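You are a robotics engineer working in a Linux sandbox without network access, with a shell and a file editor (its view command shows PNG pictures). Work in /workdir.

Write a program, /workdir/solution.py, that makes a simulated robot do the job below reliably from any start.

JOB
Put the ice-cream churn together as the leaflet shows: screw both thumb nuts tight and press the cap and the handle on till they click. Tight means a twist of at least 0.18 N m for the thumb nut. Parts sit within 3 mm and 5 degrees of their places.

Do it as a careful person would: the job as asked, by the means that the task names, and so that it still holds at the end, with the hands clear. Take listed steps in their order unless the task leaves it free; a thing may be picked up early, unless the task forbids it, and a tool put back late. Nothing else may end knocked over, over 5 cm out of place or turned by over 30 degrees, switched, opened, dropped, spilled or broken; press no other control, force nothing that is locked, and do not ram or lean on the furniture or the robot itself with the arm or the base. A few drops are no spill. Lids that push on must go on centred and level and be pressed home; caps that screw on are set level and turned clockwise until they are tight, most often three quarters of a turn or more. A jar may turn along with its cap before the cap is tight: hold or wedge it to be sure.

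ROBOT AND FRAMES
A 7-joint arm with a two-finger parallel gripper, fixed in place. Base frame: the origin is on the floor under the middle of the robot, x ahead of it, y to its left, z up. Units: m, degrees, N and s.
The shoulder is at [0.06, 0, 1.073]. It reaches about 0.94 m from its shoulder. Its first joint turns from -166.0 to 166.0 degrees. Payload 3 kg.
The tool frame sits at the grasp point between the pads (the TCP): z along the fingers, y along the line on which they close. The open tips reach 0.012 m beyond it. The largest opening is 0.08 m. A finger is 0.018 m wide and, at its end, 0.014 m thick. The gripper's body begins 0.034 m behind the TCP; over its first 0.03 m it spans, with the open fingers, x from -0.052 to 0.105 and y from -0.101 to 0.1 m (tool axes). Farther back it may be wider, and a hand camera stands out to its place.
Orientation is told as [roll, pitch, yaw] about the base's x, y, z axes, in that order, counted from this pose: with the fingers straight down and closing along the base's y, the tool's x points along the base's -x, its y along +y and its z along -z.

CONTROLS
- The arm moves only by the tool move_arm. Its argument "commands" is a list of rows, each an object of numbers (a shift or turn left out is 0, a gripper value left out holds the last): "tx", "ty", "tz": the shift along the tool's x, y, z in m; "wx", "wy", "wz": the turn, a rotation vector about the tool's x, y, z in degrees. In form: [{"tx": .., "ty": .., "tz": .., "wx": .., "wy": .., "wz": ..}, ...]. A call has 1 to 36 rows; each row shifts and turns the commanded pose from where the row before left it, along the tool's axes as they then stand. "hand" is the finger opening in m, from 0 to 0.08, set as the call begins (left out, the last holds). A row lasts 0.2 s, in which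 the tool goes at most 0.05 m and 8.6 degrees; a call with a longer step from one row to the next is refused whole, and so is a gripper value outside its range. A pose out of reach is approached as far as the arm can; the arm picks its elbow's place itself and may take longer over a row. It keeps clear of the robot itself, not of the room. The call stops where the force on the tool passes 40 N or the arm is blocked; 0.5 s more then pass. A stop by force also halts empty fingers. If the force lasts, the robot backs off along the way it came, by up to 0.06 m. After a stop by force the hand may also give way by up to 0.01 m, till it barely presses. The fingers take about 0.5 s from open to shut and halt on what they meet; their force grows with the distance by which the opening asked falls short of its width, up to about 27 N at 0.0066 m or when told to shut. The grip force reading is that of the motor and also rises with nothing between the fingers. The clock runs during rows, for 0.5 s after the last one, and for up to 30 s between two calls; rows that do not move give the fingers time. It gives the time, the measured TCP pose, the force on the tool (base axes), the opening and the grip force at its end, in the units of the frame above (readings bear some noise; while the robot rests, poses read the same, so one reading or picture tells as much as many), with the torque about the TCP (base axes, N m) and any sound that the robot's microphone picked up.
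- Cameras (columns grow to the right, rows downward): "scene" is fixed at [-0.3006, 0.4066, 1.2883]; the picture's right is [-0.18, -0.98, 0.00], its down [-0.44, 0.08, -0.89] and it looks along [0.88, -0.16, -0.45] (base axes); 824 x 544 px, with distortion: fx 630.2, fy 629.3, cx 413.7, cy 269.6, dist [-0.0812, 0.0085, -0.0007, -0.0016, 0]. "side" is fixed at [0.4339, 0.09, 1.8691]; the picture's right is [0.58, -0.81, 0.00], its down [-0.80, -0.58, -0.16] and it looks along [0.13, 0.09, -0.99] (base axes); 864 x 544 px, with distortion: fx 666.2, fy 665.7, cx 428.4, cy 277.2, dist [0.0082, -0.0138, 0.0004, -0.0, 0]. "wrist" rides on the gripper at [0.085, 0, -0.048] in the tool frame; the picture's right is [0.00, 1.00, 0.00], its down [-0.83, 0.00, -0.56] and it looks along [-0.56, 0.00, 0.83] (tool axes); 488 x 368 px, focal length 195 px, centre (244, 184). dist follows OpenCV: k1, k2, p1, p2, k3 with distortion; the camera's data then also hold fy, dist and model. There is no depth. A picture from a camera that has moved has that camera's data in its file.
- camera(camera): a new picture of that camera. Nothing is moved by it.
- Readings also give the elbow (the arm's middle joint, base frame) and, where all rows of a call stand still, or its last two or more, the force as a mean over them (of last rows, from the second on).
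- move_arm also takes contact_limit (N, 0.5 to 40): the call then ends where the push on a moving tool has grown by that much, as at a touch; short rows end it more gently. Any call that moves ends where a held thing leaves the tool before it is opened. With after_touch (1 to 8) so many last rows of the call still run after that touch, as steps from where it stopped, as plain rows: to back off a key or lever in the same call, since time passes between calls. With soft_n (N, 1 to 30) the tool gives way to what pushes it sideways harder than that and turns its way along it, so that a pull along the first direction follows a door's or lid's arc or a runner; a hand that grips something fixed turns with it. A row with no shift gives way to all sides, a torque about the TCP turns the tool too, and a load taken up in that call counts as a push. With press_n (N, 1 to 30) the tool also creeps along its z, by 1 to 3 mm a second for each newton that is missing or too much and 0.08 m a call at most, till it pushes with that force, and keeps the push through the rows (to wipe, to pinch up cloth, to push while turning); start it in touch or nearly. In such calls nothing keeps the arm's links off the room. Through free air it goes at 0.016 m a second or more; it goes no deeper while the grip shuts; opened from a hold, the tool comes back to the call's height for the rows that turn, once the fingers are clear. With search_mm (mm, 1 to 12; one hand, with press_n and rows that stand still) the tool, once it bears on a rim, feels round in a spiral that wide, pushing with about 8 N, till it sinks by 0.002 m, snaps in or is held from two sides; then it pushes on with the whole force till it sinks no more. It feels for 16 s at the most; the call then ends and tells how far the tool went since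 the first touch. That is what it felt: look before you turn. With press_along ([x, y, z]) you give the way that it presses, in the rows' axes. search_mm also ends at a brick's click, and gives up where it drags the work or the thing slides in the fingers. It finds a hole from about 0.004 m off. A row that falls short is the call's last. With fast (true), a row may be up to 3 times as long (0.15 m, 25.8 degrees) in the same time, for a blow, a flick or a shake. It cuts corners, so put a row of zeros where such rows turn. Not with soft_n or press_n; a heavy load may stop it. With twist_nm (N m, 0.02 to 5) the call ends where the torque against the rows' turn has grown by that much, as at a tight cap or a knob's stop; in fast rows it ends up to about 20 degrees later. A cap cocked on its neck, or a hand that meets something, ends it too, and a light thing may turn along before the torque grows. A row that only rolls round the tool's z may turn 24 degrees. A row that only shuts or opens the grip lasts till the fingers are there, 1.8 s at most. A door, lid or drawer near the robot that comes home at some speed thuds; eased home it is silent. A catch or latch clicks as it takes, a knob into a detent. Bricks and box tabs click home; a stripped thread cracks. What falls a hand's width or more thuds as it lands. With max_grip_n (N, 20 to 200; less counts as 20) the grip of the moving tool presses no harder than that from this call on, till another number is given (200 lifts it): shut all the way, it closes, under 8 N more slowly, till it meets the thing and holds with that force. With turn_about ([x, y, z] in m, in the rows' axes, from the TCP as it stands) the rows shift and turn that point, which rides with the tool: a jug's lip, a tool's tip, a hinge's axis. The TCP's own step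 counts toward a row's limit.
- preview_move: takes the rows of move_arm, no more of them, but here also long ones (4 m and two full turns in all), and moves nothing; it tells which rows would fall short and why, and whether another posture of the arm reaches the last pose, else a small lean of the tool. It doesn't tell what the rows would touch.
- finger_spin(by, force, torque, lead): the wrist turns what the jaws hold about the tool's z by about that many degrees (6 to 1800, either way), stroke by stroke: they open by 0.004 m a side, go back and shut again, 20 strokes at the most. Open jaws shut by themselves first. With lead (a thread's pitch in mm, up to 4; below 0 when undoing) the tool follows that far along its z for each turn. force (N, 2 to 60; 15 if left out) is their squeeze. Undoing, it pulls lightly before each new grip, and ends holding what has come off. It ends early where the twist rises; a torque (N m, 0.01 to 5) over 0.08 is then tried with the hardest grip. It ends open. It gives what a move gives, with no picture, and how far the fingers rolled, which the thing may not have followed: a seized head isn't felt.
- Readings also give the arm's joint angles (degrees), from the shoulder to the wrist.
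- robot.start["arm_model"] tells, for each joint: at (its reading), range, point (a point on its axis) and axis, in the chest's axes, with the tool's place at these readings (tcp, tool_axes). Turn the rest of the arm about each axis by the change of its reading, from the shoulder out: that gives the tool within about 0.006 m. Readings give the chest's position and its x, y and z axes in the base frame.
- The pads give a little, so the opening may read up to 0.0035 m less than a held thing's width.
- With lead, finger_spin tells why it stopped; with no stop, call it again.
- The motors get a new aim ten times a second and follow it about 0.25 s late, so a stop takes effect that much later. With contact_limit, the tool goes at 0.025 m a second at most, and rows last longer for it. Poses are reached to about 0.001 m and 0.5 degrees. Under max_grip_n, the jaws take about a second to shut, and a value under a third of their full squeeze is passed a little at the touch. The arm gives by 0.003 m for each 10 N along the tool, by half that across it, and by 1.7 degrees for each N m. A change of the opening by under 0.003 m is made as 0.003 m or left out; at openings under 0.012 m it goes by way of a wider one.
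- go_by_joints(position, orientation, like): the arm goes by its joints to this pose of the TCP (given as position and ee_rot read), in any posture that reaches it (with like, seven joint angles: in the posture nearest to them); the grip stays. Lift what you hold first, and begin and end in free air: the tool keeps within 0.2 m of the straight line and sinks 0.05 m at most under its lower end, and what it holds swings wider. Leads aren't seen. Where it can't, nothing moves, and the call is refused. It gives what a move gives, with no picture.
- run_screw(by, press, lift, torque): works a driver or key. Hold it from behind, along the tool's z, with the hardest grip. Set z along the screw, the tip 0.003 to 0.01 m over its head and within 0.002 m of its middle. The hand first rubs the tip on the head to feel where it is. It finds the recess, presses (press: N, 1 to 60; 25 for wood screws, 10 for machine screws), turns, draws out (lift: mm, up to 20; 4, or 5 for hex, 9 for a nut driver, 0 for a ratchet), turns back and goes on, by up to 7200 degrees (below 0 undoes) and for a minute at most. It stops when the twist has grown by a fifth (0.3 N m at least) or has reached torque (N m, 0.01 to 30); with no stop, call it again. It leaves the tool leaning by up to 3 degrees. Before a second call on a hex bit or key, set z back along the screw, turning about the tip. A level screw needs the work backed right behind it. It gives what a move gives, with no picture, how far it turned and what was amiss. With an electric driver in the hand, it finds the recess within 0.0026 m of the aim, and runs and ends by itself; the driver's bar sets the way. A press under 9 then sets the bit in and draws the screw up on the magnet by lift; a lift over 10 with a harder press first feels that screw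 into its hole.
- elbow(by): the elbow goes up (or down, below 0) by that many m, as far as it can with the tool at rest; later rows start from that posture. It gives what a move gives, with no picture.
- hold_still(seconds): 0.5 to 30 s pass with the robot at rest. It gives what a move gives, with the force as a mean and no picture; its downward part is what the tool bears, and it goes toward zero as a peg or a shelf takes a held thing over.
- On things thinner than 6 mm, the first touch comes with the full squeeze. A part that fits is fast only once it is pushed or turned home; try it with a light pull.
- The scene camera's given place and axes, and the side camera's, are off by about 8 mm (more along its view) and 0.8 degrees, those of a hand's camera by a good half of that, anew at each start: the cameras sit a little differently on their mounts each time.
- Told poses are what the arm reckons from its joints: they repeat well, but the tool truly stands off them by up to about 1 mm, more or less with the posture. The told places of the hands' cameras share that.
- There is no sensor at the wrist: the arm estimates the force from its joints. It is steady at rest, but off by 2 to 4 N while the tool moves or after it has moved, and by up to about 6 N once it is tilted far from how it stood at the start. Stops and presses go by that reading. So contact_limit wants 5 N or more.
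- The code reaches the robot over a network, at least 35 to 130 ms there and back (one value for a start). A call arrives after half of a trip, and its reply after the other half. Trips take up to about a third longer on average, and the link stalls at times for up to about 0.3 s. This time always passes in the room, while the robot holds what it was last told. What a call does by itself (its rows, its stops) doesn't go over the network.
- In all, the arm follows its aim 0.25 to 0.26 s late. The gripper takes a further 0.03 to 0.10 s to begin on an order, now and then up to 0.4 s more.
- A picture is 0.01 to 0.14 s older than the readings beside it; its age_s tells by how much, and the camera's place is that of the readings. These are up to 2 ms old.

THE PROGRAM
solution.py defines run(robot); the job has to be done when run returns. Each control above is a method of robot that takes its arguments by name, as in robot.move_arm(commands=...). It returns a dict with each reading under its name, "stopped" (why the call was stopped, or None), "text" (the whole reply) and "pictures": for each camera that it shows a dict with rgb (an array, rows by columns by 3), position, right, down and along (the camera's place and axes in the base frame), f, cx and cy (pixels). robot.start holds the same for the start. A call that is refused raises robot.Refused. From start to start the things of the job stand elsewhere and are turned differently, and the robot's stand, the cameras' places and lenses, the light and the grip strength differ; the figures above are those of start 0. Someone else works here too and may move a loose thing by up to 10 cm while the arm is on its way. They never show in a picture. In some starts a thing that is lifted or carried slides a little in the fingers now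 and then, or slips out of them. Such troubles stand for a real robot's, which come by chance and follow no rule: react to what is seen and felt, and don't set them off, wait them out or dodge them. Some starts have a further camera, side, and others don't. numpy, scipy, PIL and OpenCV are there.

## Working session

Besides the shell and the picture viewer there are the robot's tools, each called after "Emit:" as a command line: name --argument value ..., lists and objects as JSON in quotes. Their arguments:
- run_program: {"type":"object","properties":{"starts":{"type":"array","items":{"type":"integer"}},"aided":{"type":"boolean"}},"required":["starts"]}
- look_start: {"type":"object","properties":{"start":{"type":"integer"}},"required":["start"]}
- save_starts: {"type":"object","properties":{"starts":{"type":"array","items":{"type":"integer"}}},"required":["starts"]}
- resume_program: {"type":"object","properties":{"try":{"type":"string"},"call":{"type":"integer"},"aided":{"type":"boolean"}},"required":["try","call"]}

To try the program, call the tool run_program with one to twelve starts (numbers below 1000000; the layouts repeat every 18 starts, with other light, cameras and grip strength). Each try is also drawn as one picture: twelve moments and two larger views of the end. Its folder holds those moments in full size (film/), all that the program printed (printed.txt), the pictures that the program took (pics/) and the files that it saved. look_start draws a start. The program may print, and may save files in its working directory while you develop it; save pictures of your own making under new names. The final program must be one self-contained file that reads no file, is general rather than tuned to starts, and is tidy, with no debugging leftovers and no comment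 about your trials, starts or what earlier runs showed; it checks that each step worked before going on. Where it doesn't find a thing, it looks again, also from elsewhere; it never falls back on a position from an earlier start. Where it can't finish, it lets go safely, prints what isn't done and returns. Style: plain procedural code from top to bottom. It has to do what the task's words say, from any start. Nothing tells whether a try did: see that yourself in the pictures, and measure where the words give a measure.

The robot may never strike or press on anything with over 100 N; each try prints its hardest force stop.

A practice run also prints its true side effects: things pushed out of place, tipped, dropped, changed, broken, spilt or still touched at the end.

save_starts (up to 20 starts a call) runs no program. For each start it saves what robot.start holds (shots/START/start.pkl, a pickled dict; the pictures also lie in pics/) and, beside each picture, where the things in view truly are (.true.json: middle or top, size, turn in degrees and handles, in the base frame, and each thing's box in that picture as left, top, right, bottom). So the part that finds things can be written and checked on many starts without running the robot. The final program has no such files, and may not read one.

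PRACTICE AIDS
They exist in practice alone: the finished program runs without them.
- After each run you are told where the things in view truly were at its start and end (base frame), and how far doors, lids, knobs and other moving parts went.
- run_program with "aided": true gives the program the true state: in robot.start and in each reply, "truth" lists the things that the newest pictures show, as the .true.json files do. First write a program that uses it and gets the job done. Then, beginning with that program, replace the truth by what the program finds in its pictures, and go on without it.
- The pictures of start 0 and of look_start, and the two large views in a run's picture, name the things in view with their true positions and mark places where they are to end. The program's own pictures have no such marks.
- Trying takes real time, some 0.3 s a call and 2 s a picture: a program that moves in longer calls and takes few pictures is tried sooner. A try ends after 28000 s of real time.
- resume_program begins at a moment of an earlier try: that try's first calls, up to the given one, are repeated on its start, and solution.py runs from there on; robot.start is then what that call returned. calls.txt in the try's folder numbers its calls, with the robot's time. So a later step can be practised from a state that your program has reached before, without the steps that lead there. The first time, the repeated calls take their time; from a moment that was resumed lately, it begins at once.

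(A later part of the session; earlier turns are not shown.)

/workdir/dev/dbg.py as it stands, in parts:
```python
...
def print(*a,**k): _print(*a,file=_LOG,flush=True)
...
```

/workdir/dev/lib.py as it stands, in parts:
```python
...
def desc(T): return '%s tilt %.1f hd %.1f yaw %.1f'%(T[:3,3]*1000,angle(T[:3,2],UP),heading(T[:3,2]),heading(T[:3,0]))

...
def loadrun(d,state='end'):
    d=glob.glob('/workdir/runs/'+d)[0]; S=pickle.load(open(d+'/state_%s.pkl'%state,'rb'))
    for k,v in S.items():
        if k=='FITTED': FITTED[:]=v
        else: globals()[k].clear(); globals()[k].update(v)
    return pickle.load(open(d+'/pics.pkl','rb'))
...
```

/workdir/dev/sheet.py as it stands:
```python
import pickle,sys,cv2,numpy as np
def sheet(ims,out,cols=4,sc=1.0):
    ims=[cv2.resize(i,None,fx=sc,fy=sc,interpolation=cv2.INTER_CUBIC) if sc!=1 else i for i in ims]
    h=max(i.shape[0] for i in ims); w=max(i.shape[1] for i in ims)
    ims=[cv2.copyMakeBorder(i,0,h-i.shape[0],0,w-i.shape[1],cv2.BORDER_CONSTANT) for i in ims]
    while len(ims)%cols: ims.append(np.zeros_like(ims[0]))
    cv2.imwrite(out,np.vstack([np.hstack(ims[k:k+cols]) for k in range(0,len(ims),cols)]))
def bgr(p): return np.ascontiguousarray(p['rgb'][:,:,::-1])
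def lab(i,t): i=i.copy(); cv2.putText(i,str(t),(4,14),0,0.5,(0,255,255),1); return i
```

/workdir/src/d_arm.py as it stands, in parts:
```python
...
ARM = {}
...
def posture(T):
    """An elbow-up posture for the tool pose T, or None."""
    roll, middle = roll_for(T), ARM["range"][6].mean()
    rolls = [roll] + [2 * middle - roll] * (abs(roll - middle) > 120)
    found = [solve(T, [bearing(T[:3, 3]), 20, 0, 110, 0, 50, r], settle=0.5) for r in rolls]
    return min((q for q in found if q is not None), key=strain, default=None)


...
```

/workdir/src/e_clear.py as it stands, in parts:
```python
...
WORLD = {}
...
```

```bash
cd /workdir && cat src/h_*.py src/i_*.py
```

```text
# ---------------------------------------------------------------- choosing how to hold a part

# kind: (width between the pads, spots to take it by, rolls round its axis, steepest grip), mm and degrees
GRIPS = {
    "can": (3, [(0, 46.7, 104)], (0, 180), 40),
    "dasher": (7.8, [(0, 0, 169.5)], (0, 90, 180, 270), 60),
    "lid": (31.8, [(0, 0, 22)], (0,), 60),
    "bridge": (37.6, [(x, 0, 7) for x in (-20, 20, -35, 35, -50, 50)], (0, 180), 40),
    "nut": (27.6, [(0, 0, 10.7)], (0,), 50),
    "bush": (28, [(0, 0, 16)], (0,), 45),
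    "crank": (23.6, [(0, 0, 11)], (0, 180), 45),
    "cap": (19.2, [(0, 0, 8)], (0,), 75),
    "handle": (26, [(0, 0, 35)], (0,), 75),
}
APPROACH = 0.05
LEAST_GAP = 1.2 * MM


def levelled(T):
    """A round part's pose, spun so that its y axis is level."""
    y = np.cross(UP, T[:3, 2]) if angle(T[:3, 2], UP) % 180 > 0.01 else Y
    return pose(np.c_[np.cross(unit(y), T[:3, 2]), unit(y), T[:3, 2]], T[:3, 3])


def spun(T, degrees):
    return T @ pose(about(UP, degrees))


def grip_options(name, steepest, skews):
    """(cost, form of the grip, tool pose to take the part, tool pose in its frame), cheapest first.

    A grip with a skew meets the part's faces at an angle and turns the part as it shuts.
    """
    kind, options = kind_of(name), []
    spots, rolls = GRIPS[kind][1:3]
    spins = range(0, 360, 15) if SHAPES[kind]["round"] else (0,)
    for spin, roll, skew in product(spins, rolls, skews):
        T = spun(WORLD[name], spin)
        for slant in range(-steepest, steepest + 1, 5):
            axes, askew = hand_axes(roll, slant), pose(about(X, skew))
            R = T[:3, :3] @ axes @ askew[:3, :3]
            sideways, lean = abs(angle(R[:, 1], UP) - 90), angle(R[:, 2], -UP)
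            if sideways > 25 or lean > 56:
                continue
            for spot, (dx, dz) in product(spots, lattice([-6, 0], [6, 9], 3)):
                cost = (abs(slant) / 15 + (lean / 40) ** 2 + sideways / 15 + abs(spot[0]) / 40
                        + (dx ** 2 + (dz - 3) ** 2) / 40 + abs(skew) / 8)
                hold, offset = pose(axes, np.array(spot) * MM), pose(p=[-dx * MM, 0, -dz * MM])
                options.append((cost, (roll, slant, spot, dx, dz), T @ hold @ askew @ offset, hold @ offset))
    return sorted(options, key=lambda option: option[0])


def near(points, centre, reach):
    return points[norm(points - centre, axis=1) < reach]


def opening_cost(tool, width, points, with_part):
    """The widest opening with which the hand gets in and out at the tool pose: (cost, opening)."""
    if hand_gap(tool, width * MM, points, FINGER_BOXES) < LEAST_GAP:
        return None
    way = between(tool, back(tool, APPROACH), 0.015)
    for cost, play in ((0, 16), (0.4, 10), (1.5, 6)):
        opening = (width + play) * MM
        gap = hand_gap(tool, opening, points)
        if gap > LEAST_GAP and all(hand_gap(T, opening, with_part) > LEAST_GAP for T in way):
            return cost + max(0, 3 - gap / MM) / 3, opening
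    return None


def hold_rater(name, where, rise):
    """A function that rates a tool pose for taking or leaving the part there: (cost, opening)."""
    width, far, efforts = GRIPS[kind_of(name)][0], obstacles(name), {}
    points = near(far, where[:3, 3], 0.33)
    with_part = np.vstack([points, cloud_of(name, where)])

    def effort(tool):
        key = (*tool[:3, :2].round(2).flat, *(tool[:3, 3] / 0.02).round())
        if key not in efforts:
            efforts[key] = fits_arm(tool, far)
        return np.inf if efforts[key] is None else efforts[key]

    def rate(tool):
        room, top = opening_cost(tool, width, points, with_part), shifted(tool, rise * UP)
        if not room or effort(tool) == np.inf:
            return np.inf, None
        if any(hand_gap(T, width * MM, points) < LEAST_GAP for T in between(tool, top, 0.02)):
            return np.inf, None
        tight = max(0, 1 - hand_gap(tool, room[1], points, FINGER_BOXES) / 0.01)
        return room[0] + 2 * tight + max(map(effort, (tool, top, back(tool, APPROACH)))), room[1]

    return rate


def plan_move(name, lift, goals, rise, steepest, skews=(0,)):
    """How to take the part and leave it at one of the goal poses, or None.

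    It is lifted straight up by lift, and lowered from rise over the goal.
    """
    if SHAPES[kind_of(name)]["round"]:
        WORLD[name] = levelled(WORLD[name])
    rate_taking, rate_leaving = hold_rater(name, WORLD[name], lift), hold_rater(name, goals[0], rise)
    leaving, plan, least, patience = {}, None, np.inf, 60
    for cost, form, take, grip in grip_options(name, steepest, skews):
        if cost + 0.3 >= least or patience == 0:
            break
        if form in leaving and cost + leaving[form][0] >= least:
            continue
        take_cost, opening = rate_taking(take)
        patience -= plan is not None
        if cost + take_cost >= least:
            continue
        if form not in leaving:
            leaving[form] = min(((*rate_leaving(goal @ grip), goal) for goal in goals), key=lambda r: r[0])
        leave_cost, release, goal = leaving[form]
        if cost + take_cost + leave_cost < least:
            least = cost + take_cost + leave_cost
            plan = dict(take=take, opening=opening, grip=inv(grip), lift=lift, goal=goal, rise=rise,
                        release=release, cost=least)
    return plan


def free_spot(name):
    """A spot on a board with room all round it, within easy reach."""
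    things = [cloud_of(other)[::3] for other in WORLD if other not in (name, *BOARDS)]
    things += [apply(WORLD[board], SHAPES[board]["peg"]) for board in BOARDS if board in WORLD]
    spots = []
    for board in set(BOARDS) & set(WORLD):
        high = SHAPES[board]["high"]
        inset = [0.035 + SHAPES[kind_of(name)]["size"] / 2] * 2 + [0]
        inner = np.maximum(high - inset, MM)
        spots.append(apply(WORLD[board], lattice(inner * [-1, -1, 1], inner, 0.02)))
    if not spots:
        raise Trouble("there is no free place to put a part down")
    spots = np.vstack(spots)
    room = cdist(spots, np.vstack(things + [ROOM["clutter"]])).min(1)
    reach = norm((spots - ARM["point"][0])[:, :2], axis=1)
    return spots[np.argmax(np.minimum(room, 0.15) - 0.3 * abs(reach - 0.53))]


def plan_restanding(name, lift):
    """How to put the part down in the open: upright, or else on its side for a second turn."""
    kind, spot = kind_of(name), free_spot(name)
    tilts = [0, 8, -8, 16, -16]
    if angle(WORLD[name][:3, 2], UP) > 45:
        tilts += [90, -90, 100, -100, 110, -110]
    for tilt in tilts:
        goals = [resting(kind, about(UP, yaw) @ about(Y, tilt), spot) for yaw in range(0, 360, 45)]
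        plan = plan_move(name, lift, goals, 0.03, 180, (0,) if SHAPES[kind]["round"] else (0, -12, 12, -24, 24))
        if plan:
            return plan
    raise Trouble("the %s can't be taken where it lies" % name)


def upright_hand(point, width, name, yaws=range(0, 360, 15)):
    """The easiest pose with the fingers straight down at the point, on the named part."""
    points, options = obstacles(name), []
    for yaw in yaws:
        tool = pose(hand_axes(yaw), point)
        effort = fits_arm(tool, points)
        if effort is not None and hand_gap(tool, width, points) > LEAST_GAP:
            options.append((effort + abs(posture(tool)[6] - ARM["range"][6].mean()) / 100, yaw))
    if not options:
        raise Trouble("the hand can't get at the %s" % name)
    return pose(hand_axes(min(options)[1]), point)


# ---------------------------------------------------------------- finding and measuring the things

HIGH = 1.15
LOOSE = ("can", "lid", "bridge", "crank", "handle", "cap", "nut 1", "nut 2", "bush")
FITTED = []
FOUND = 0.24

# where the hand looks from, in the tub's frame: x, y, z, yaw from straight ahead and lean
BENCH_SPOTS = ((0.3, -0.12, 0.31, 0, 5), (0.24, -0.02, 0.31, -90, 5), (0, -0.12, 0.33, 0, 10),
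               (-0.3, -0.12, 0.31, 0, 5), (-0.24, -0.02, 0.31, 90, 5))
TUB_SPOTS = ((-0.09, -0.06, 0.27, -55, -22), (0, -0.02, 0.29, -90, 0), (0.07, 0, 0.27, -60, 25),
             (0, -0.02, 0.29, -45, 0), (0, -0.02, 0.29, 0, 0), (0.09, -0.06, 0.27, 55, -22),
             (0, -0.02, 0.29, 45, 0), (-0.07, 0, 0.27, 60, 25), (0, -0.02, 0.29, 90, 0),
             (0, -0.02, 0.29, 160, 0))
SPARE_SPOTS = ((0.35, -0.05, 0.27, 60, 0), (0.2, -0.16, 0.27, -40, 0), (0.17, 0.02, 0.29, 30, 0),
               (-0.17, 0.02, 0.29, -30, 0), (-0.15, -0.16, 0.27, 40, 0), (-0.35, -0.05, 0.27, -60, 0))


def glance(robot, T):
    """A list with the view from a high pose; empty where the arm can't get there."""
    joints = posture(T)
    return [snap(robot)] if joints is not None and by_joints(robot, T, joints) else []


def glances(robot, spots):
    """Views from the spots, which lie higher than anything near them."""
    tub, views = WORLD["tub"], []
    go(robot, shifted(NOW["tool"], UP * max(tub[2, 3] + 0.29 - NOW["tool"][2, 3], 0)))
    for x, y, z, yaw, lean in spots:
        axes = hand_axes(heading(tub[:3, 1]) + yaw, lean)
        views += glance(robot, pose(axes, apply(tub, [x, y, z])))
    return views


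def usual_tint(views):
    return np.median([np.median(view["tints"][view["free"]], 0) for view in views], 0)


def spot_tub(robot):
    """Find the tub roughly, starting where the scene camera points."""
    scene, shoulder = robot.start["pictures"]["scene"], ARM["point"][0] * [1, 1, 0]
    eye, along = np.array(scene["position"]), np.array(scene["along"])
    aim = eye + along * (ROOM["table"] - eye[2]) / along[2]
    go(robot, shifted(NOW["tool"], UP * (HIGH - NOW["tool"][2, 3])))
    for aside in (0, 25, -25, 50, -50):
        yaw = bearing(aim) + aside
        ahead = about(UP, yaw) @ X
        views = glance(robot, pose(hand_axes(yaw), shoulder + 0.4 * ahead + HIGH * UP))
        if views:
            ROOM.update(right=yaw - 90, tint=usual_tint(views))
            T, score = search("tub", views, shoulder + 0.6 * ahead, 0.4, 3)
            log("first look", score, T)  #D
            if score > 0.15:
                ROOM["right"] = bearing(T[:3, 3]) - 90
                return recognise("tub", T, views)[0]
    raise Trouble("the tub was not found")


def calibrate(robot):
    """Measure the camera's mount and the tub; gives the views of the whole bench."""
    for _ in range(3):
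        WORLD["tub"] = spot_tub(robot)
        wide, close = glances(robot, BENCH_SPOTS), glances(robot, TUB_SPOTS)
        views = wide + close
        ROOM["tint"] = usual_tint(views)
        matches = mount_from_features(views, matched_features(views))
        views = [mounted(view) for view in views]
        T = fit("tub", recognise("tub", WORLD["tub"], close)[0], close, freedom=UPRIGHT)[0]
        T, score = fit("tub", mount_from_tub(close, T), close, (1.5,), UPRIGHT)
        log("calibrated", matches, score, T, MOUNT["error"][:3, 3], name="tub", T=T)  #D
        if matches > 100 and score > 0.3:
            WORLD["tub"] = T
            ROOM.update(table=T[2, 3], middle=T[:3, 3], right=heading(T[:3, 0]), sharpness=score)
            return [mounted(view) for view in views]
        del WORLD["tub"]
    raise Trouble("the tub could not be measured")


def survey(robot):
    """Find the bench and everything on it."""
    views = calibrate(robot)
    tub = WORLD["tub"]
    ROOM["bench"] = bench = search("bench", views, tub[:3, 3], 0.25, 2)[0]
    half = SHAPES["bench"]["high"]
    ROOM["walls"] = [(apply(bench, half * X), -bench[:3, 0]), (apply(bench, half * Y), -bench[:3, 1])]
    log("bench", bench)  #D
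    WORLD["leaflet"] = search("leaflet", views, apply(tub, 0.3 * Y), 0.15, 2)[0]
    for name in BOARDS:
        WORLD[name] = search(name, views, tub[:3, 3], 0.45, 2)[0]
    T = WORLD["narrow board"] @ pose(p=SHAPES["narrow board"]["foot"])
    guesses = [spun(T, yaw) for yaw in range(-90, 90, 10)]
    WORLD["dasher"] = best_fit("dasher", guesses, best_views(views, "dasher", T, []), [], SLIDING)[0]
    for name in ("leaflet", *BOARDS, "dasher"): log("survey", name=name)  #D
    spare = SPARE_SPOTS
    for name in LOOSE:
        count = 3 if SHAPES[kind_of(name)]["size"] > 0.08 else 6
        T, score = search(name, views, tub[:3, 3], 0.6, count)
        if score < FOUND and spare:
            views, spare = views + glances(robot, spare), ()
            T, score = search(name, views, tub[:3, 3], 0.6, count)
        if T is None:
            raise Trouble("the %s was not found" % name)
        WORLD[name] = T
        log("survey", score, name=name)  #D


def close_views(robot, name, count, views=()):
    """The given views and that many more of the named thing, each from a new side."""
    views = list(views)
    for _ in range(count):
        distance = 0.04 + 0.45 * SHAPES[kind_of(name)]["size"]
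        views.append(look_at(robot, middle_of(name), distance, views, name))
    return views


def find_again(robot, name):
    """Search the whole bench for a part that is not where it was."""
    views = []
    for spots in (BENCH_SPOTS + TUB_SPOTS[1::3], SPARE_SPOTS):
        views += glances(robot, spots)
        T, score = search(name, views, WORLD["tub"][:3, 3], 0.6, 6)
        log("find again", score, name=name, T=T)  #D
        if score > FOUND:
            return T
    raise Trouble("the %s was not found" % name)


def move_churn(T):
    """Set the tub's pose, and move what is in it along."""
    change = T @ inv(WORLD["tub"])
    for name in [name for name in WORLD if name not in HELD and in_churn(name)] + ["tub"]:
        WORLD[name] = change @ WORLD[name]


def in_churn(name):
    x, y, z = apply(inv(WORLD["tub"]), middle_of(name))
    return name != "tub" and np.hypot(x, y) < 0.115 and z > 0.04 and z - SHAPES[kind_of(name)]["middle"][2] > 0.012


def fit_tub(views, spans=(6, 4, 2.5, 1.5, 1.5)):
    others = [(kind_of(name), WORLD[name]) for name in WORLD if name not in HELD and in_churn(name)]
    others += [(kind_of(name), NOW["tool"] @ grip) for name, grip in HELD.items()]
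    return fit("tub", WORLD["tub"], views, spans, SLIDING, others)


def follow_tub(robot, views):
    """Bring the tub's pose up to date; tells whether it still stood where the views looked."""
    T, score = fit_tub(views)
    log("tub", score, name="tub", T=T)  #D
    if score > 0.6 * ROOM["sharpness"]:
        move_churn(T)
        return True
    views = glances(robot, TUB_SPOTS[::2])
    rest = {name: WORLD.pop(name) for name in list(WORLD) if name not in HELD and in_churn(name)}
    T, score = search("tub", views, WORLD["tub"][:3, 3], 0.15, 2)
    WORLD.update(rest)
    log("tub again", score, name="tub", T=T)  #D
    if score < 0.1:
        raise Trouble("the tub was not found again")
    move_churn(T)
    return False


def fit_in_churn(name, views):
    """The (pose, score) of a part that was put into the churn."""
    kind, T, freedom = kind_of(name), WORLD[name], ANY_WAY
    if kind == "dasher":
        arm = SHAPES[kind]["middle"]
        freedom = np.array([[*np.cross(axis, arm), *axis] for axis in np.eye(3)] + [[0, 0, 1, 0, 0, 0]])
    fits = [fit(kind, shifted(T, z * MM * UP), views, (4, 2.5, 1.5, 1.5), freedom, neighbours(name, T))
            for z in (0, 4, 8, -4, -8)]
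    return max(fits, key=lambda f: f[1])


def measure(robot, name):
    """Look closely at the named part, wherever it has got to, and set its pose."""
    for _ in range(5):
        if name not in WORLD:
            WORLD[name] = find_again(robot, name)
        aim = middle_of(name)
        views = close_views(robot, name, 3)
        if name == "tub":
            if follow_tub(robot, views):
                return
            continue
        if not in_churn(name):
            T, score = recognise(name, WORLD[name], views)
        elif follow_tub(robot, views):
            T, score = fit_in_churn(name, views)
        else:
            continue
        log("measured", score, name=name, T=T)  #D
        if score > FOUND:
            WORLD[name] = T
            if norm(middle_of(name) - aim) < 0.02:
                return
            continue
        del WORLD[name]
        T, score = search(name, views[1:], aim, 0.14)
        log("searched", score, name=name, T=T)  #D
        if score > FOUND:
            WORLD[name] = T
    raise Trouble("the %s could not be measured" % name)
```

```bash
cd /workdir && cat src/j_*.py dev/dbg.py dev/lib.py dev/ev.py dev/t_dbg.py dev/t_plan.py
```

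```text
# ---------------------------------------------------------------- moving a part

def still_held(name):
    return abs(NOW["width"] / MM - GRIPS[kind_of(name)][0]) < 2.5


def follow_grip(name, view):
    """See whether the held part has slid down or swung between the pads, and note how it sits."""
    if not still_held(name):
        raise Trouble("it slipped out of the fingers")
    kind, tool, grip = kind_of(name), view["tool"], HELD[name]
    axis, others = tool[:3, 1], neighbours(name, tool @ grip)
    down = unit(np.cross(axis, np.cross(axis, UP)))
    arm = tool[:3, :3] @ apply(grip, SHAPES[kind]["middle"])
    freedom = np.array([[*down, 0, 0, 0], [*np.cross(axis, arm), *axis]])
    fits = [fit(kind, shifted(tool @ pose(about(Y, swung)) @ grip, slid * MM * down), [view],
                (3, 2, 1.5), freedom, others)
            for slid, swung in product((0, 3, 6, 9), (0, 8, -8, 16, -16))]
    T, score = max(fits, key=lambda f: f[1])
    if score < fits[0][1] + 0.06:
        T, score = fits[0]
    change = inv(tool) @ T @ inv(grip)
    log("  in hand %.2f slid %.1f swung %.1f" % (score, tool[:3, :3] @ change[:3, 3] @ down * 1000, np.degrees(rotvec_of(change[:3, :3])[1])), "w%.1f" % (NOW["width"] * 1000), "believed", versus(name, tool @ grip))  #D
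    if score < 0.15:
        raise Trouble("it is not seen in the fingers")
    slipped = norm(change[:3, 3]) > 1.3 * MM or angle(change[:3, 2], UP) > 2.5
    if slipped:
        HELD[name] = inv(tool) @ T
        log("  SLIPPED")  #D
    return slipped


def pick(robot, name, plan):
    """Take the part as planned and lift it."""
    kind, take = kind_of(name), plan["take"]
    set_hand(robot, plan["opening"])
    travel(robot, back(take, APPROACH))
    T, score = fit(kind, WORLD[name], [snap(robot)], (2.5, 1.5), SLIDING, neighbours(name, WORLD[name]))
    log("  before", score, T[:3, 3] - WORLD[name][:3, 3])  #D
    if score < 0.2 or norm((T - WORLD[name])[:3, 3]) > 2 * MM:
        raise Trouble("it is no longer where it was")
    go(robot, back(take, 0.03), 0.005, contact_limit=8)
    go(robot, take, 0.002, contact_limit=8)
    set_hand(robot, 0.0)
    miss = (inv(take) @ NOW["tool"])[:3, 3]
    log("  shut", miss, state())  #D
    free = still_held(name) and (not in_churn(name) or move(
        robot, shifted(NOW["tool"], 6 * MM * UP), MM, contact_limit=10))
    if not free:
        set_hand(robot, plan["opening"])
        raise Trouble("it could not be taken")
    HELD[name] = shifted(plan["grip"], -miss * [1, 0, 1])
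    go(robot, shifted(take, 0.015 * UP), 0.003)
    go(robot, shifted(take, plan["lift"] * UP), 0.008)
    follow_grip(name, snap(robot))


def lower(robot, name, goal, slack):
    """Feed the held part down onto its goal; where it catches, try a little to each side."""
    nudges = [pose(p=p) for p in [(0, 0, 0), *circle(0.8 * MM, 0, 5), *circle(1.6 * MM, 0, 8)]]
    if name == "crank":
        nudges[1:1] = [pose(about(UP, twist)) for twist in (5, -5, 10, -10)]

    def height():
        return (NOW["tool"] @ HELD[name] - goal)[2, 3]

    for count, nudge in enumerate(nudges):
        if count:
            free = height() + 3 * MM
            go(robot, shifted(NOW["tool"], 3 * MM * UP))
            go(robot, shifted(goal @ nudge @ inv(HELD[name]), free * UP))
        move(robot, shifted(goal @ nudge @ inv(HELD[name]), -4 * MM * UP), MM, contact_limit=6)
        log("  lowered", count, (NOW["tool"] @ HELD[name] - goal)[:3, 3], state())  #D
        if height() > slack or not still_held(name):
            follow_grip(name, snap(robot))
        if height() < -3 * MM:
            raise Trouble("nothing was felt under it")
        if height() < slack:
            return
    raise Trouble("it did not go home")


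def release(robot, name, opening):
    WORLD[name] = NOW["tool"] @ HELD.pop(name)
    set_hand(robot, opening)
    go(robot, back(NOW["tool"], 0.015), 0.003)
    go(robot, back(NOW["tool"], APPROACH - 0.015), 0.01)


def deliver(robot, name, goal, rise, opening):
    """Carry the held part over its goal, lower it and let it go."""
    over = shifted(goal, rise * UP)
    into_churn = goal[2, 3] > ROOM["table"] + 0.012 and norm((goal - WORLD["tub"])[:2, 3]) < 0.11
    travel(robot, over @ inv(HELD[name]))
    for _ in range(3):
        go(robot, over @ inv(HELD[name]))
        view = snap(robot)
        if not follow_grip(name, view):
            break
    if into_churn:
        T, score = fit_tub([view], (3, 2, 1.5))
        log("  hover tub", score, T[:3, 3] - WORLD["tub"][:3, 3], versus("tub", WORLD["tub"]))  #D
        if score < 0.15 or norm((T - WORLD["tub"])[:3, 3]) > 2 * MM:
            raise Trouble("the tub is no longer where it was")
    lower(robot, name, goal, (2.5 if into_churn or name == "dasher" else 10) * MM)
    release(robot, name, opening)


def carry(robot, name, plan):
    """Move the part as planned; one that can't be left at its goal is put back."""
    try:
        pick(robot, name, plan)
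        deliver(robot, name, plan["goal"], plan["rise"], plan["release"])
    except Trouble as trouble:
        log("  carry:", trouble, state())  #D
        if name in HELD and still_held(name):
            short = plan["rise"] - (NOW["tool"] @ HELD[name] - plan["goal"])[2, 3]
            if norm((NOW["tool"] @ HELD[name] - plan["goal"])[:2, 3]) < 0.01 and short > 0:
                go(robot, shifted(NOW["tool"], short * UP), 0.003)
            deliver(robot, name, WORLD[name], plan["lift"], plan["opening"])
        raise


def let_go(robot):
    """Set down what the hand still holds, and draw back; a part that fell is to be sought anew."""
    for name in list(HELD):
        if still_held(name):
            move(robot, shifted(NOW["tool"], (ROOM["table"] - NOW["tool"][2, 3]) * UP), 2 * MM,
                 contact_limit=6)
            set_hand(robot, min(NOW["width"] + 0.012, 0.08))
        fell_from = NOW["tool"] @ HELD.pop(name)
        WORLD[name] = seat_of(name)
        if norm((fell_from - WORLD[name])[:2, 3]) > 0.012:
            del WORLD[name]
    move(robot, back(NOW["tool"], 0.03), 0.005, contact_limit=8)


# ---------------------------------------------------------------- the assembly

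# name: (the part it is centred on, x and z of its place on the tub, the height it is lowered from), mm
SEATS = {
    "can": ("tub", 0, 14, 110),
    "dasher": ("can", 0, 18, 120),
    "lid": ("can", 0, 118.5, 95),
    "bridge": ("tub", 0, 151.9, 62),
    "nut 1": ("tub", 98, 164, 20),
    "nut 2": ("tub", -98, 164, 20),
    "bush": ("bridge", 0, 153.8, 60),
    "crank": ("bush", 0, 175.3, 38),
    "cap": ("bush", 0, 194.5, 20),
    "handle": ("crank", 61, 185, 30),
}
THREAD = 7 * MM
FAST = set()


def top_of(name):
    return apply(WORLD[name], SHAPES[kind_of(name)]["high"] * UP)


def askew(name):
    """By how many degrees the part is turned from the line of the bridge."""
    return wrap(heading(WORLD[name][:3, 0]) - heading(WORLD["tub"][:3, 0]), 180)


def seat_of(name):
    """The pose that the part is to end in."""
    base, x, z, _ = SEATS[name]
    if name == "handle":
        return WORLD[base] @ pose(p=[PIN_X, 0, 10 * MM])
    T = WORLD["tub"] @ pose(about(UP, askew("dasher") if name == "crank" else 0), [x * MM, 0, z * MM])
    return shifted(T, (top_of(base) - top_of("tub")) * [1, 1, 0])


def height_over_seat(name):
    """How far the part stands over its place; infinite if it is beside it, tilted or turned."""
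    kind, T, seat = kind_of(name), WORLD[name], seat_of(name)
    off = T[:3, 3] - seat[:3, 3]
    if kind != "crank":
        off = middle_of(name) - apply(seat, SHAPES[kind]["middle"])
    yaw = wrap(heading(T[:3, 0]) - heading(seat[:3, 0]), 180 if kind == "bridge" else 360)
    log("  off seat", name, off, angle(T[:3, 2], seat[:3, 2]), float(yaw))  #D
    turned = abs(yaw) > {"dasher": 3, "bridge": 3, "crank": 25}.get(kind, 360)
    tilted = angle(T[:3, 2], seat[:3, 2]) > (3 if SHAPES[kind]["size"] > 0.1 else 6)
    return np.inf if norm(off[:2]) > 3 * MM or tilted or turned else off[2]


def fetch(robot, name):
    """Bring the part to its place, or first stand it where a grip for that can be had."""
    kind, seat, rise = kind_of(name), seat_of(name), SEATS[name][3] * MM
    if kind == "nut":
        seat = shifted(seat, THREAD * UP)
    lift = max(seat[2, 3] + rise - WORLD[name][2, 3], 0.02) if in_churn(name) else 0.04
    spins = range(0, 360, 30) if SHAPES[kind]["round"] else (0, 180) if kind == "bridge" else (0,)
    plan = plan_move(name, lift, [spun(seat, spin) for spin in spins], rise, GRIPS[kind][3])
    if not plan: log("restanding")  #D
    plan = plan or plan_restanding(name, lift)
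    log("plan", name, round(float(plan["cost"]), 1), desc(plan["take"]), "->", desc(plan["goal"] @ inv(plan["grip"])), plan["grip"][:3, 3], "goal tilt %.0f" % angle(plan["goal"][:3, 2], UP))  #D
    FAST.discard(name)
    HEARD.clear()
    carry(robot, name, plan)


def screw_down(robot, name):
    """Turn the nut until it is tight; one that was tight too early is first undone a little."""
    tool = upright_hand(top_of(name) - MM * UP, 0.042, name)
    lowest = seat_of(name)[2, 3] + 14.5 * MM
    set_hand(robot, 0.042)
    travel(robot, back(tool, 0.03))
    go(robot, tool, 0.002, contact_limit=8)
    if name in FAST:
        FAST.discard(name)
        note(robot.finger_spin(by=-360, force=60, lead=-1.25))
    for _ in range(6):
        reply = note(robot.finger_spin(by=720, force=60, torque=0.3, lead=1.25))
        log("  spun", reply["fingers rolled"], NOW["tool"][:3, 3] - seat_of(name)[:3, 3], state()[:90])  #D
        if "torque asked for" in (reply["stopped"] or ""):
            FAST.add(name)
            break
        if NOW["tool"][2, 3] < lowest:
            go(robot, shifted(NOW["tool"], (lowest + MM - NOW["tool"][2, 3]) * UP))
    WORLD[name] = seat_of(name)
    go(robot, back(NOW["tool"], 0.04), 0.008)


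def clicked():
    return any("snap" in sound or "click" in sound for sound in HEARD)


def press_home(robot, name):
    """Push on the part with the shut fingertips until it clicks."""
    tool = upright_hand(top_of(name) + 0.014 * UP, 0.0, name)
    set_hand(robot, 0.0)
    travel(robot, back(tool, 0.02))
    go(robot, tool, 0.004, contact_limit=8)
    for force in (10, 15, 20, 25, 30):
        note(robot.move_arm(commands=[{}] * 10, press_n=force))
        log("  pressed", force, NOW["tool"][:3, 3] - tool[:3, 3], state())  #D
        if clicked():
            FAST.add(name)
            break
    go(robot, back(tool, 0.03), 0.005)


def straighten_crank(robot):
    """Where the crank has got turned from the line of the bridge, set it back by its hub."""
    for _ in range(3):
        measure(robot, "crank")
        log("  crank askew", float(askew("crank")))  #D
        if abs(askew("crank")) < 2.5:
            return
        hub = apply(WORLD["crank"], 15 * MM * UP)
        sides = heading(WORLD["crank"][:3, 0]), heading(-WORLD["crank"][:3, 0])
        tool = upright_hand(hub, 0.04, "crank", sides)
        set_hand(robot, 0.04)
        travel(robot, back(tool, APPROACH))
        go(robot, tool, 0.002, contact_limit=8)
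        set_hand(robot, 0.0)
        go(robot, tool @ pose(about(UP, askew("crank"))), degrees=2)
        change = NOW["tool"] @ inv(tool)
        for name in {"crank", "handle"} & set(FITTED):
            WORLD[name] = change @ WORLD[name]
        set_hand(robot, 0.04)
        go(robot, back(NOW["tool"], APPROACH), 0.005)
        set_hand(robot, 0.08)


def install(robot, name):
    """Look at the part and do what is still missing, until it sits fast at its place."""
    fasten = {"nut": screw_down, "cap": press_home, "handle": press_home}.get(kind_of(name))
    disturbed = False
    for _ in range(12):
        try:
            set_hand(robot, 0.08)
            measure(robot, name)
            if disturbed and not in_churn(name):
                measure(robot, SEATS[name][0])
            disturbed, height = False, height_over_seat(name)
            if height < 2 * MM and (name in FAST or not fasten):
                return
            if fasten and height < THREAD + 3 * MM:
                fasten(robot, name)
            else:
                fetch(robot, name)
        except (Trouble, robot.Refused) as trouble:
            print("%s: %s; trying again" % (name, trouble))
            log("TROUBLE", state())  #D
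            disturbed = True
            let_go(robot)
    raise Trouble("the %s could not be fitted" % name)


def run(robot):
    learn_arm(robot.start)
    try:
        survey(robot)
        save("survey")  #D
        assemble(robot)
        print("The churn is put together.")
    except (Trouble, robot.Refused) as trouble:
        missing = [name for name in SEATS if name not in FITTED] or ["the last check of the crank"]
        print("Stopped: %s. Not done: %s." % (trouble, ", ".join(missing)))
    move(robot, shifted(NOW["tool"], 0.05 * UP), 0.01, contact_limit=8)


def assemble(robot):
    for name in SEATS:
        if name in FITTED: continue  #D
        install(robot, name)
        FITTED.append(name)
        if name in ("cap", "handle"):
            straighten_crank(robot)
        save(name)  #D

# ---- dev helpers
import pickle, os, time, traceback
np.set_printoptions(precision=2,suppress=True,linewidth=170)
NAMES={'churn tub':'tub','churn can':'can','churn dasher':'dasher','can lid':'lid','churn bridge':'bridge','white bush':'bush','red crank':'crank','thumb nut':'nut','shaft cap':'cap','crank handle':'handle','crank board':'wide board','dasher board':'narrow board','leaflet':'leaflet'}
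_LOG=open('log.txt','w'); _print=print
def print(*a,**k): _print(*a,file=_LOG,flush=True)
PICS=[]; TRUTH={}; T00=time.process_time(); CALLS=[0]
def snap(robot):
    note(robot.hold_still(seconds=0.5))
    r=robot.camera(camera="wrist"); p=r["pictures"]["wrist"]
    PICS.append(dict(pic=p,tool=NOW['tool'].copy(),width=NOW['width'],truth=r.get('truth'),world={k:v.copy() for k,v in WORLD.items()},held=dict(HELD),mount=MOUNT['error'].copy()))
    seen={}
    for t in r.get('truth') or []: seen.setdefault(NAMES.get(t['name']),[]).append(t)
    for k,ts in seen.items():
        old=TRUTH.get(k,[])
        if k=='nut' and len(ts)==1 and old:
            far=[o for o in old if norm(np.subtract(o['centre'],ts[0]['centre']))>0.02]; ts=ts+far[-1:]
        elif k and k!='nut' and old and k not in HELD and ts[0]['centre'][2]>old[0]['centre'][2]-0.015 and norm(np.subtract(old[0]['centre'],ts[0]['centre']))>0.004: print('      truth: %s moved'%k,old[0]['centre'],'->',ts[0]['centre'])
        TRUTH[k]=ts
    return make_view(p, NOW["tool"], NOW["width"])
def desc(T): return '%s t%.1f h%.0f y%.1f'%((T[:3,3]*1000).round(1),angle(T[:3,2],UP),heading(T[:3,2]),heading(T[:3,0]))
def versus(name,T):
    k=kind_of(name); m=apply(T,SHAPES[k]['middle'])
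    if k not in TRUTH: return ''
    t=min(TRUTH[k],key=lambda t:norm(m-t['centre']))
    return '| err %s true t%s y%s'%(((m-t['centre'])*1000).round(1),t['tilt'],t['yaw'])
def log(tag,*a,name=None,T=None):
    out=[]
    for x in a:
        if isinstance(x,np.ndarray) and x.shape==(4,4): out.append(desc(x))
        elif isinstance(x,np.ndarray): out.append(str((x*1000).round(1)))
        elif isinstance(x,float): out.append('%.2f'%x)
        else: out.append(str(x))
    if name:
        T=WORLD.get(name) if T is None else T
        if T is not None: out+=[desc(T),versus(name,T)]
    print('[%.0f c%.0f p%d]'%(NOW['reply']['time'],time.process_time()-T00,len(PICS)-1),tag,name or '',*out,flush=True)
def save(tag):
    pickle.dump(dict(WORLD=WORLD,HELD=HELD,ROOM=ROOM,MOUNT=MOUNT,ARM=ARM,FITTED=FITTED,FAST=FAST,NOW={k:v for k,v in NOW.items() if k!='reply'}),open('state_%s.pkl'%tag.replace(' ',''),'wb'))
    print('saved',tag,'t=',NOW['reply']['time'])
def restore(robot,path):
    for k,v in pickle.load(open(path,'rb')).items():
        if k=='FITTED': FITTED[:]=v
        else: globals()[k].update(v)
    note(robot.hold_still(seconds=0.5))
def state():
    r=NOW['reply']; extra=[l for l in r['text'].split('\n') if not l.startswith(('time','position','ee_rot','wrist_force','torque','gripper_','joint angles','elbow','chest','truth','joints allow','stopped in','mean f'))]
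    return 'F%s w%.1f %s %s'%(r['wrist_force'],r['gripper_width']*1000,(r['stopped'] or '')[:70],extra or '')
_run=globals().get('run')
def run(robot):
    try: (globals().get('xrun') or _run)(robot)
    except Exception: print(traceback.format_exc()); _print(traceback.format_exc()[-300:])
    finally:
        pickle.dump(PICS,open('pics.pkl','wb')); save('end')
import os,sys,glob,json,pickle,time; sys.path.insert(0,'/workdir/dev')
from sheet import *
for _f in sorted(glob.glob('/workdir/src/*.py')): exec(compile(open(_f).read(),_f,'exec'),globals())
np.set_printoptions(precision=2,suppress=True,linewidth=170)
NAMES={'churn tub':'tub','churn can':'can','churn dasher':'dasher','can lid':'lid','churn bridge':'bridge','white bush':'bush','red crank':'crank','thumb nut':'nut','shaft cap':'cap','crank handle':'handle','crank board':'wide board','dasher board':'narrow board','leaflet':'leaflet'}
SURVEYS={int(f.split('start')[1].split('/')[0]):f for f in sorted(glob.glob('/workdir/runs/00[67]_start*/pics.pkl'))}
def load(i):
    D=pickle.load(open(SURVEYS[i],'rb')); MOUNT['error']=np.eye(4); learn_arm(D['start'])
    V=[dict(make_view(q['pic'],pose(q['R'],q['pos']),q['width']),tag=q['tag']) for q in D['pics']]
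    tr={}
    for q in D['pics']:
        for t in q['truth']: tr[(NAMES[t['name']],tuple(t['centre']))]=t
    return V,[(k[0],t) for k,t in tr.items()]
def draw(items,view,size=300,pad=1.3,others=(),whole=False):
    uv=np.vstack([project(view,apply(T,seen_edges(k,T,view,others)[0])) for k,T in items]+[np.zeros((0,2))])
    if whole:
        im=cv2.resize(bgr(view),None,fx=whole,fy=whole,interpolation=cv2.INTER_CUBIC); uv=(uv+.5)*whole-.5
    else:
        b=project(view,apply(items[0][1],SHAPES[items[0][0]]['cloud']))
        c=(b.min(0)+b.max(0))/2; r=min(250,(b.max(0)-b.min(0)).max()/2*pad)
        k=size/(2*r); A=np.array([[k,0,size/2-k*c[0]],[0,k,size/2-k*c[1]]])
        im=cv2.warpAffine(bgr(view),A,(size,size),flags=cv2.INTER_CUBIC); uv=uv@A[:,:2].T+A[:,2]
    for u in uv: cv2.circle(im,(int(round(u[0])),int(round(u[1]))),1 if not whole else 0,(255,0,255),-1)
    return im
MOUNTS=pickle.load(open('/workdir/dev/mounts.pkl','rb'))
def loadc(i):
    V,tr=load(i); MOUNT['error']=MOUNTS[i]; [mounted(v) for v in V]; WORLD.clear(); HELD.clear(); return V,tr
def from_truth(k,t):
    R=about(UP,t['yaw'])
    if 'board' in k: return pose(R,t['centre'][:2]+[0.74])
    return pose(R,np.array(t['centre'])-R@SHAPES[k]['middle'])
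def desc(T): return '%s tilt %.1f hd %.1f yaw %.1f'%(T[:3,3]*1000,angle(T[:3,2],UP),heading(T[:3,2]),heading(T[:3,0]))

def log(*a,**k): pass
def loadrun(d,state='end'):
    d=glob.glob('/workdir/runs/'+d)[0]; S=pickle.load(open(d+'/state_%s.pkl'%state,'rb'))
    for k,v in S.items():
        if k=='FITTED': FITTED[:]=v
        else: globals()[k].clear(); globals()[k].update(v)
    return pickle.load(open(d+'/pics.pkl','rb'))
def V_(q): return make_view(q['pic'],q['tool'],q['width'])
def truth_of(P,name,T):
    k=kind_of(name); m=apply(T,SHAPES[k]['middle']); ts=[t for q in P for t in q['truth'] if NAMES[t['name']]==k]
    return min(ts,key=lambda t:norm(m-t['centre']))
# ev.py RUN [pattern-to-skip]: compact list of unusual events per start
import sys,glob,re
for d in sorted(glob.glob('/workdir/runs/%s*'%sys.argv[1])):
    L=open(d+'/log.txt').read().split('\n'); cur=''; out=[]; done=[]
    for i,l in enumerate(L):
        t=re.match(r'\[(\d+) c\d+ p(\d+)\]',l); tag='%s/p%s'%t.groups() if t else ''
        m=re.search(r'\] plan  (\w+( \d)?)',l)
        if m: cur=m.group(1)
        if 'SLIPPED' in l:
            m=re.search(r'hand (\S+) slid (\S+) swung (\S+).*?(err \[.*?\] true t\d+|$)',L[i-1]); out.append('%s %s slip s%s %smm %s° %s'%(tag,cur,*m.groups()[:3],re.sub(r' +',' ',m.group(4))))
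        elif 'carry:' in l: out.append('%s %s %s'%(tag,cur,re.sub(r'F\[.*?\]','',l.split('carry:')[1].strip())[:70]))
        elif 'trying again' in l and not any('carry:' in x for x in L[max(0,i-40):i] if not 'trying' in x and L[i-1]==x): out.append(l[:80].replace('; trying again',''))
        elif 'truth:' in l and 'moved' in l and not 'None' in l:
            a,b=[eval(x) for x in re.findall(r'\[.*?\]',l)]
            if b[2]>a[2]-.015: out.append(l.strip()[7:])
        elif 'restanding' in l: out.append(tag+' restand')
        elif re.search(r'lowered  [1-9]',l) and not re.search(r'lowered  ',L[i+1]+L[i+2]): out.append('%s %s nudges %s'%(tag,cur,l.split('lowered')[1][:24]))
        elif 'Stopped' in l or 'Error' in l or 'put together' in l: out.append(l[:110])
    o=[]
    for x in out:
        if len(sys.argv)>2 and re.search(sys.argv[2],x): continue
        key=re.sub(r'^\d+/p\d+ ','',x)
        if any(key==re.sub(r'^\d+/p\d+ ','',y) for y in o[-2:]) and 'slip' not in x: continue
        o.append(x)
    print(d.split('start')[1],':',' | '.join(o))
from lib import *
P=loadrun('025_start39','bridge'); q=P[133]; WORLD.update(q['world']); name='nut 1'
m=middle_of(name)
far=obstacles(name); pts=near(far,WORLD[name][:3,3],.33); wp=np.vstack([pts,cloud_of(name)])
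b=bearing(m)
for lean in (30,35,40,45,50):
    o=[]
    for dy in (-30,-20,-10,0,10,20,30,40):
        t=pose(hand_axes(b+dy+180,lean),m+2.7*MM*UP)@pose(p=[0.003,0,-0.009])
        j=posture(t); o.append('%3.0f/%-18s'%(hand_gap(t,.034,pts)*1000,'--' if j is None else '%.0f,%.0f,%.0f,%.0f:%.0f'%(j[3],j[4],j[5],j[6],arm_gap(j,far)*1000)))
    print(lean,*o)
t=time.time()
try:
    p=plan_restanding(name,0.04); print(desc(p['take']),p['cost'],desc(p['goal']))
except Trouble as e: print(e)
print(time.time()-t)
from lib import *
def d2(T): return '%.0f'%(angle(-T[:3,2],UP)*np.sign(T[2,0]))
for r in sys.argv[1:]:
    P=loadrun('023_start'+r,'survey'); out=[]; t0=time.time()
    cachef='/tmp/world_%s.pkl'%r
    if os.path.exists(cachef): WORLD.update(pickle.load(open(cachef,'rb')))
    else:
        for name in LOOSE:
            Q=[q for q in P if q.get('subject')==name]; T,s=recognise(name,WORLD[name],[V_(q) for q in Q])
            if s>.2: WORLD[name]=T
        pickle.dump(WORLD,open(cachef,'wb'))
    print(r,end=': ',flush=True)
    for name in SEATS:
        t0=time.time()
        kind, seat, rise = kind_of(name), seat_of(name), SEATS[name][3] * MM
        if kind == "nut": seat = shifted(seat, THREAD * UP)
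        spins = range(0, 360, 30) if SHAPES[kind]["round"] else (0, 180) if kind == "bridge" else (0,)
        o=name[:4]+'[t%.0f]'%angle(WORLD[name][:3,2],UP)
        for k in range(3):
            plan = plan_move(name, 0.04, [spun(seat, spin) for spin in spins], rise, GRIPS[kind][3])
            if plan: o+=' %.1f(%s>%s)'%(plan['cost'],d2(plan['take']),d2(plan['goal']@inv(plan['grip']))); break
            try: plan=plan_restanding(name,0.04)
            except Trouble: o+=' IMPOSSIBLE'; break
            o+=' R%.1f(%s>%s t%.0f)'%(plan['cost'],d2(plan['take']),d2(plan['goal']@inv(plan['grip'])),angle(plan['goal'][:3,2],UP)); WORLD[name]=plan['goal']
        WORLD[name]=seat_of(name); print(o,'%.0fs'%(time.time()-t0),end=' | ',flush=True)
    print()
```

```bash
cd /workdir && python3 - <<'E'
import re
p='src/d_arm.py'; s=open(p).read()
s=s.replace("""    rolls = [roll] + [2 * middle - roll] * (abs(roll - middle) > 120)
""","""    rolls = [roll, 2 * middle - roll] if abs(roll - middle) > 120 else [roll]
""")
open(p,'w').write(s)
E
cd dev && python3 t_dbg.py; python3 -c "
from lib import *
P=loadrun('025_start39','bridge'); print(ARM['range']); print(ARM['point']); print({k:desc(v) for k,v in WORLD.items()})"; nproc; ls /workdir/runs
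```

```text
30  -3/--                  -3/--                  -3/--                  -1/--                   5/--                   3/--                   0/--                   4/--                
35  -3/--                  -3/28,-22,31,-143:-42  -3/38,-13,24,-159:-43  -3/40,-0,21,-180:-51    0/38,13,24,-201:-35   -1/--                  -2/--                  -1/--                
40  -3/26,-34,34,-123:-37  -3/39,-33,22,-132:-24  -3/44,-19,15,-152:-26  -3/46,-0,12,-180:-43   -3/45,9,14,-203:-43    -3/--                  -3/--                  -3/--                
45  -3/36,-50,27,-109:-23  -3/42,-44,17,-120:-10  -3/46,-24,8,-144:-17   -3/48,-0,4,-180:-35    -3/48,3,6,-203:-43     -3/--                  -3/36,51,28,109:18     -3/--                
50  -5/38,-62,25,-97:-11   -5/42,-55,13,-107:9    -5/48,-18,1,-140:-12   -5/49,0,-2,-180:-35    -5/49,-4,-0,-203:-29   -5/41,63,15,105:5      -5/38,63,26,97:29      -5/--                
the nut 1 can't be taken where it lies
84.11012554168701
[[-164.  164.]
 [ -99.   99.]
 [-164.  164.]
 [   6.  174.]
 [-164.  164.]
 [ -33.  179.]
 [-209.  119.]]
[[ 0.06 -0.    1.07]
 [ 0.06 -0.    1.07]
 [-0.11 -0.07  1.33]
 [-0.05 -0.05  1.38]
 [ 0.31  0.08  1.27]
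 [ 0.31  0.08  1.27]
 [ 0.39  0.11  1.16]]
{'tub': '[607.36 278.26 740.92] tilt 0.0 hd 0.0 yaw -50.5', 'leaflet': '[803.88 435.34 741.51] tilt 36.0 hd 53.1 yaw -36.9', 'wide board': '[778.09  62.05 740.92] tilt 0.0 hd 0.0 yaw -44.9', 'narrow board': '[382.56 468.42 740.92] tilt 0.0 hd 0.0 yaw -38.9', 'dasher': '[608.33 280.28 758.95] tilt 0.5 hd -119.3 yaw -49.9', 'can': '[607.66 278.71 755.17] tilt 0.1 hd 156.5 yaw 24.8', 'bridge': '[607.59 278.01 893.36] tilt 0.3 hd -136.1 yaw -50.7', 'crank': '[790.87  97.62 750.78] tilt 1.9 hd 76.8 yaw 4.4', 'handle': '[892.62 179.78 750.09] tilt 66.9 hd -157.2 yaw -117.2', 'cap': '[773.46 -99.92 751.13] tilt 3.7 hd 155.7 yaw 12.9', 'nut 1': '[929.31 151.78 740.47] tilt 6.1 hd -18.4 yaw -58.0', 'nut 2': '[827.46 -64.3  748.77] tilt 41.8 hd -48.4 yaw -86.2', 'bush': '[849.17  33.34 751.08] tilt 2.1 hd 104.7 yaw 68.0', 'lid': '[608.08 278.42 859.8 ] tilt 0.1 hd -39.1 yaw -137.3'}
2
002_start3
003_start11
004_start11
005_start4
006_start4
007_start0
007_start1
007_start10
007_start12
007_start14
007_start17
007_start2
007_start3
007_start5
007_start6
007_start8
008_start7
009_start7
010_start7
011_start7
012_start7
013_start7
014_start7
015_start7
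016_start7
017_start7
018_start7
019_start7
020_start7
021_start7
022_start7
023_start18
023_start19
023_start21
023_start22
023_start23
023_start25
023_start26
023_start27
023_start29
023_start30
023_start31
023_start33
024_start18
024_start19
024_start25
024_start26
025_start36
025_start37
025_start38
025_start39
025_start40
025_start41
025_start42
025_start44
025_start45
025_start47
025_start48
025_start50
026_start45
027_start0
028_start45
```

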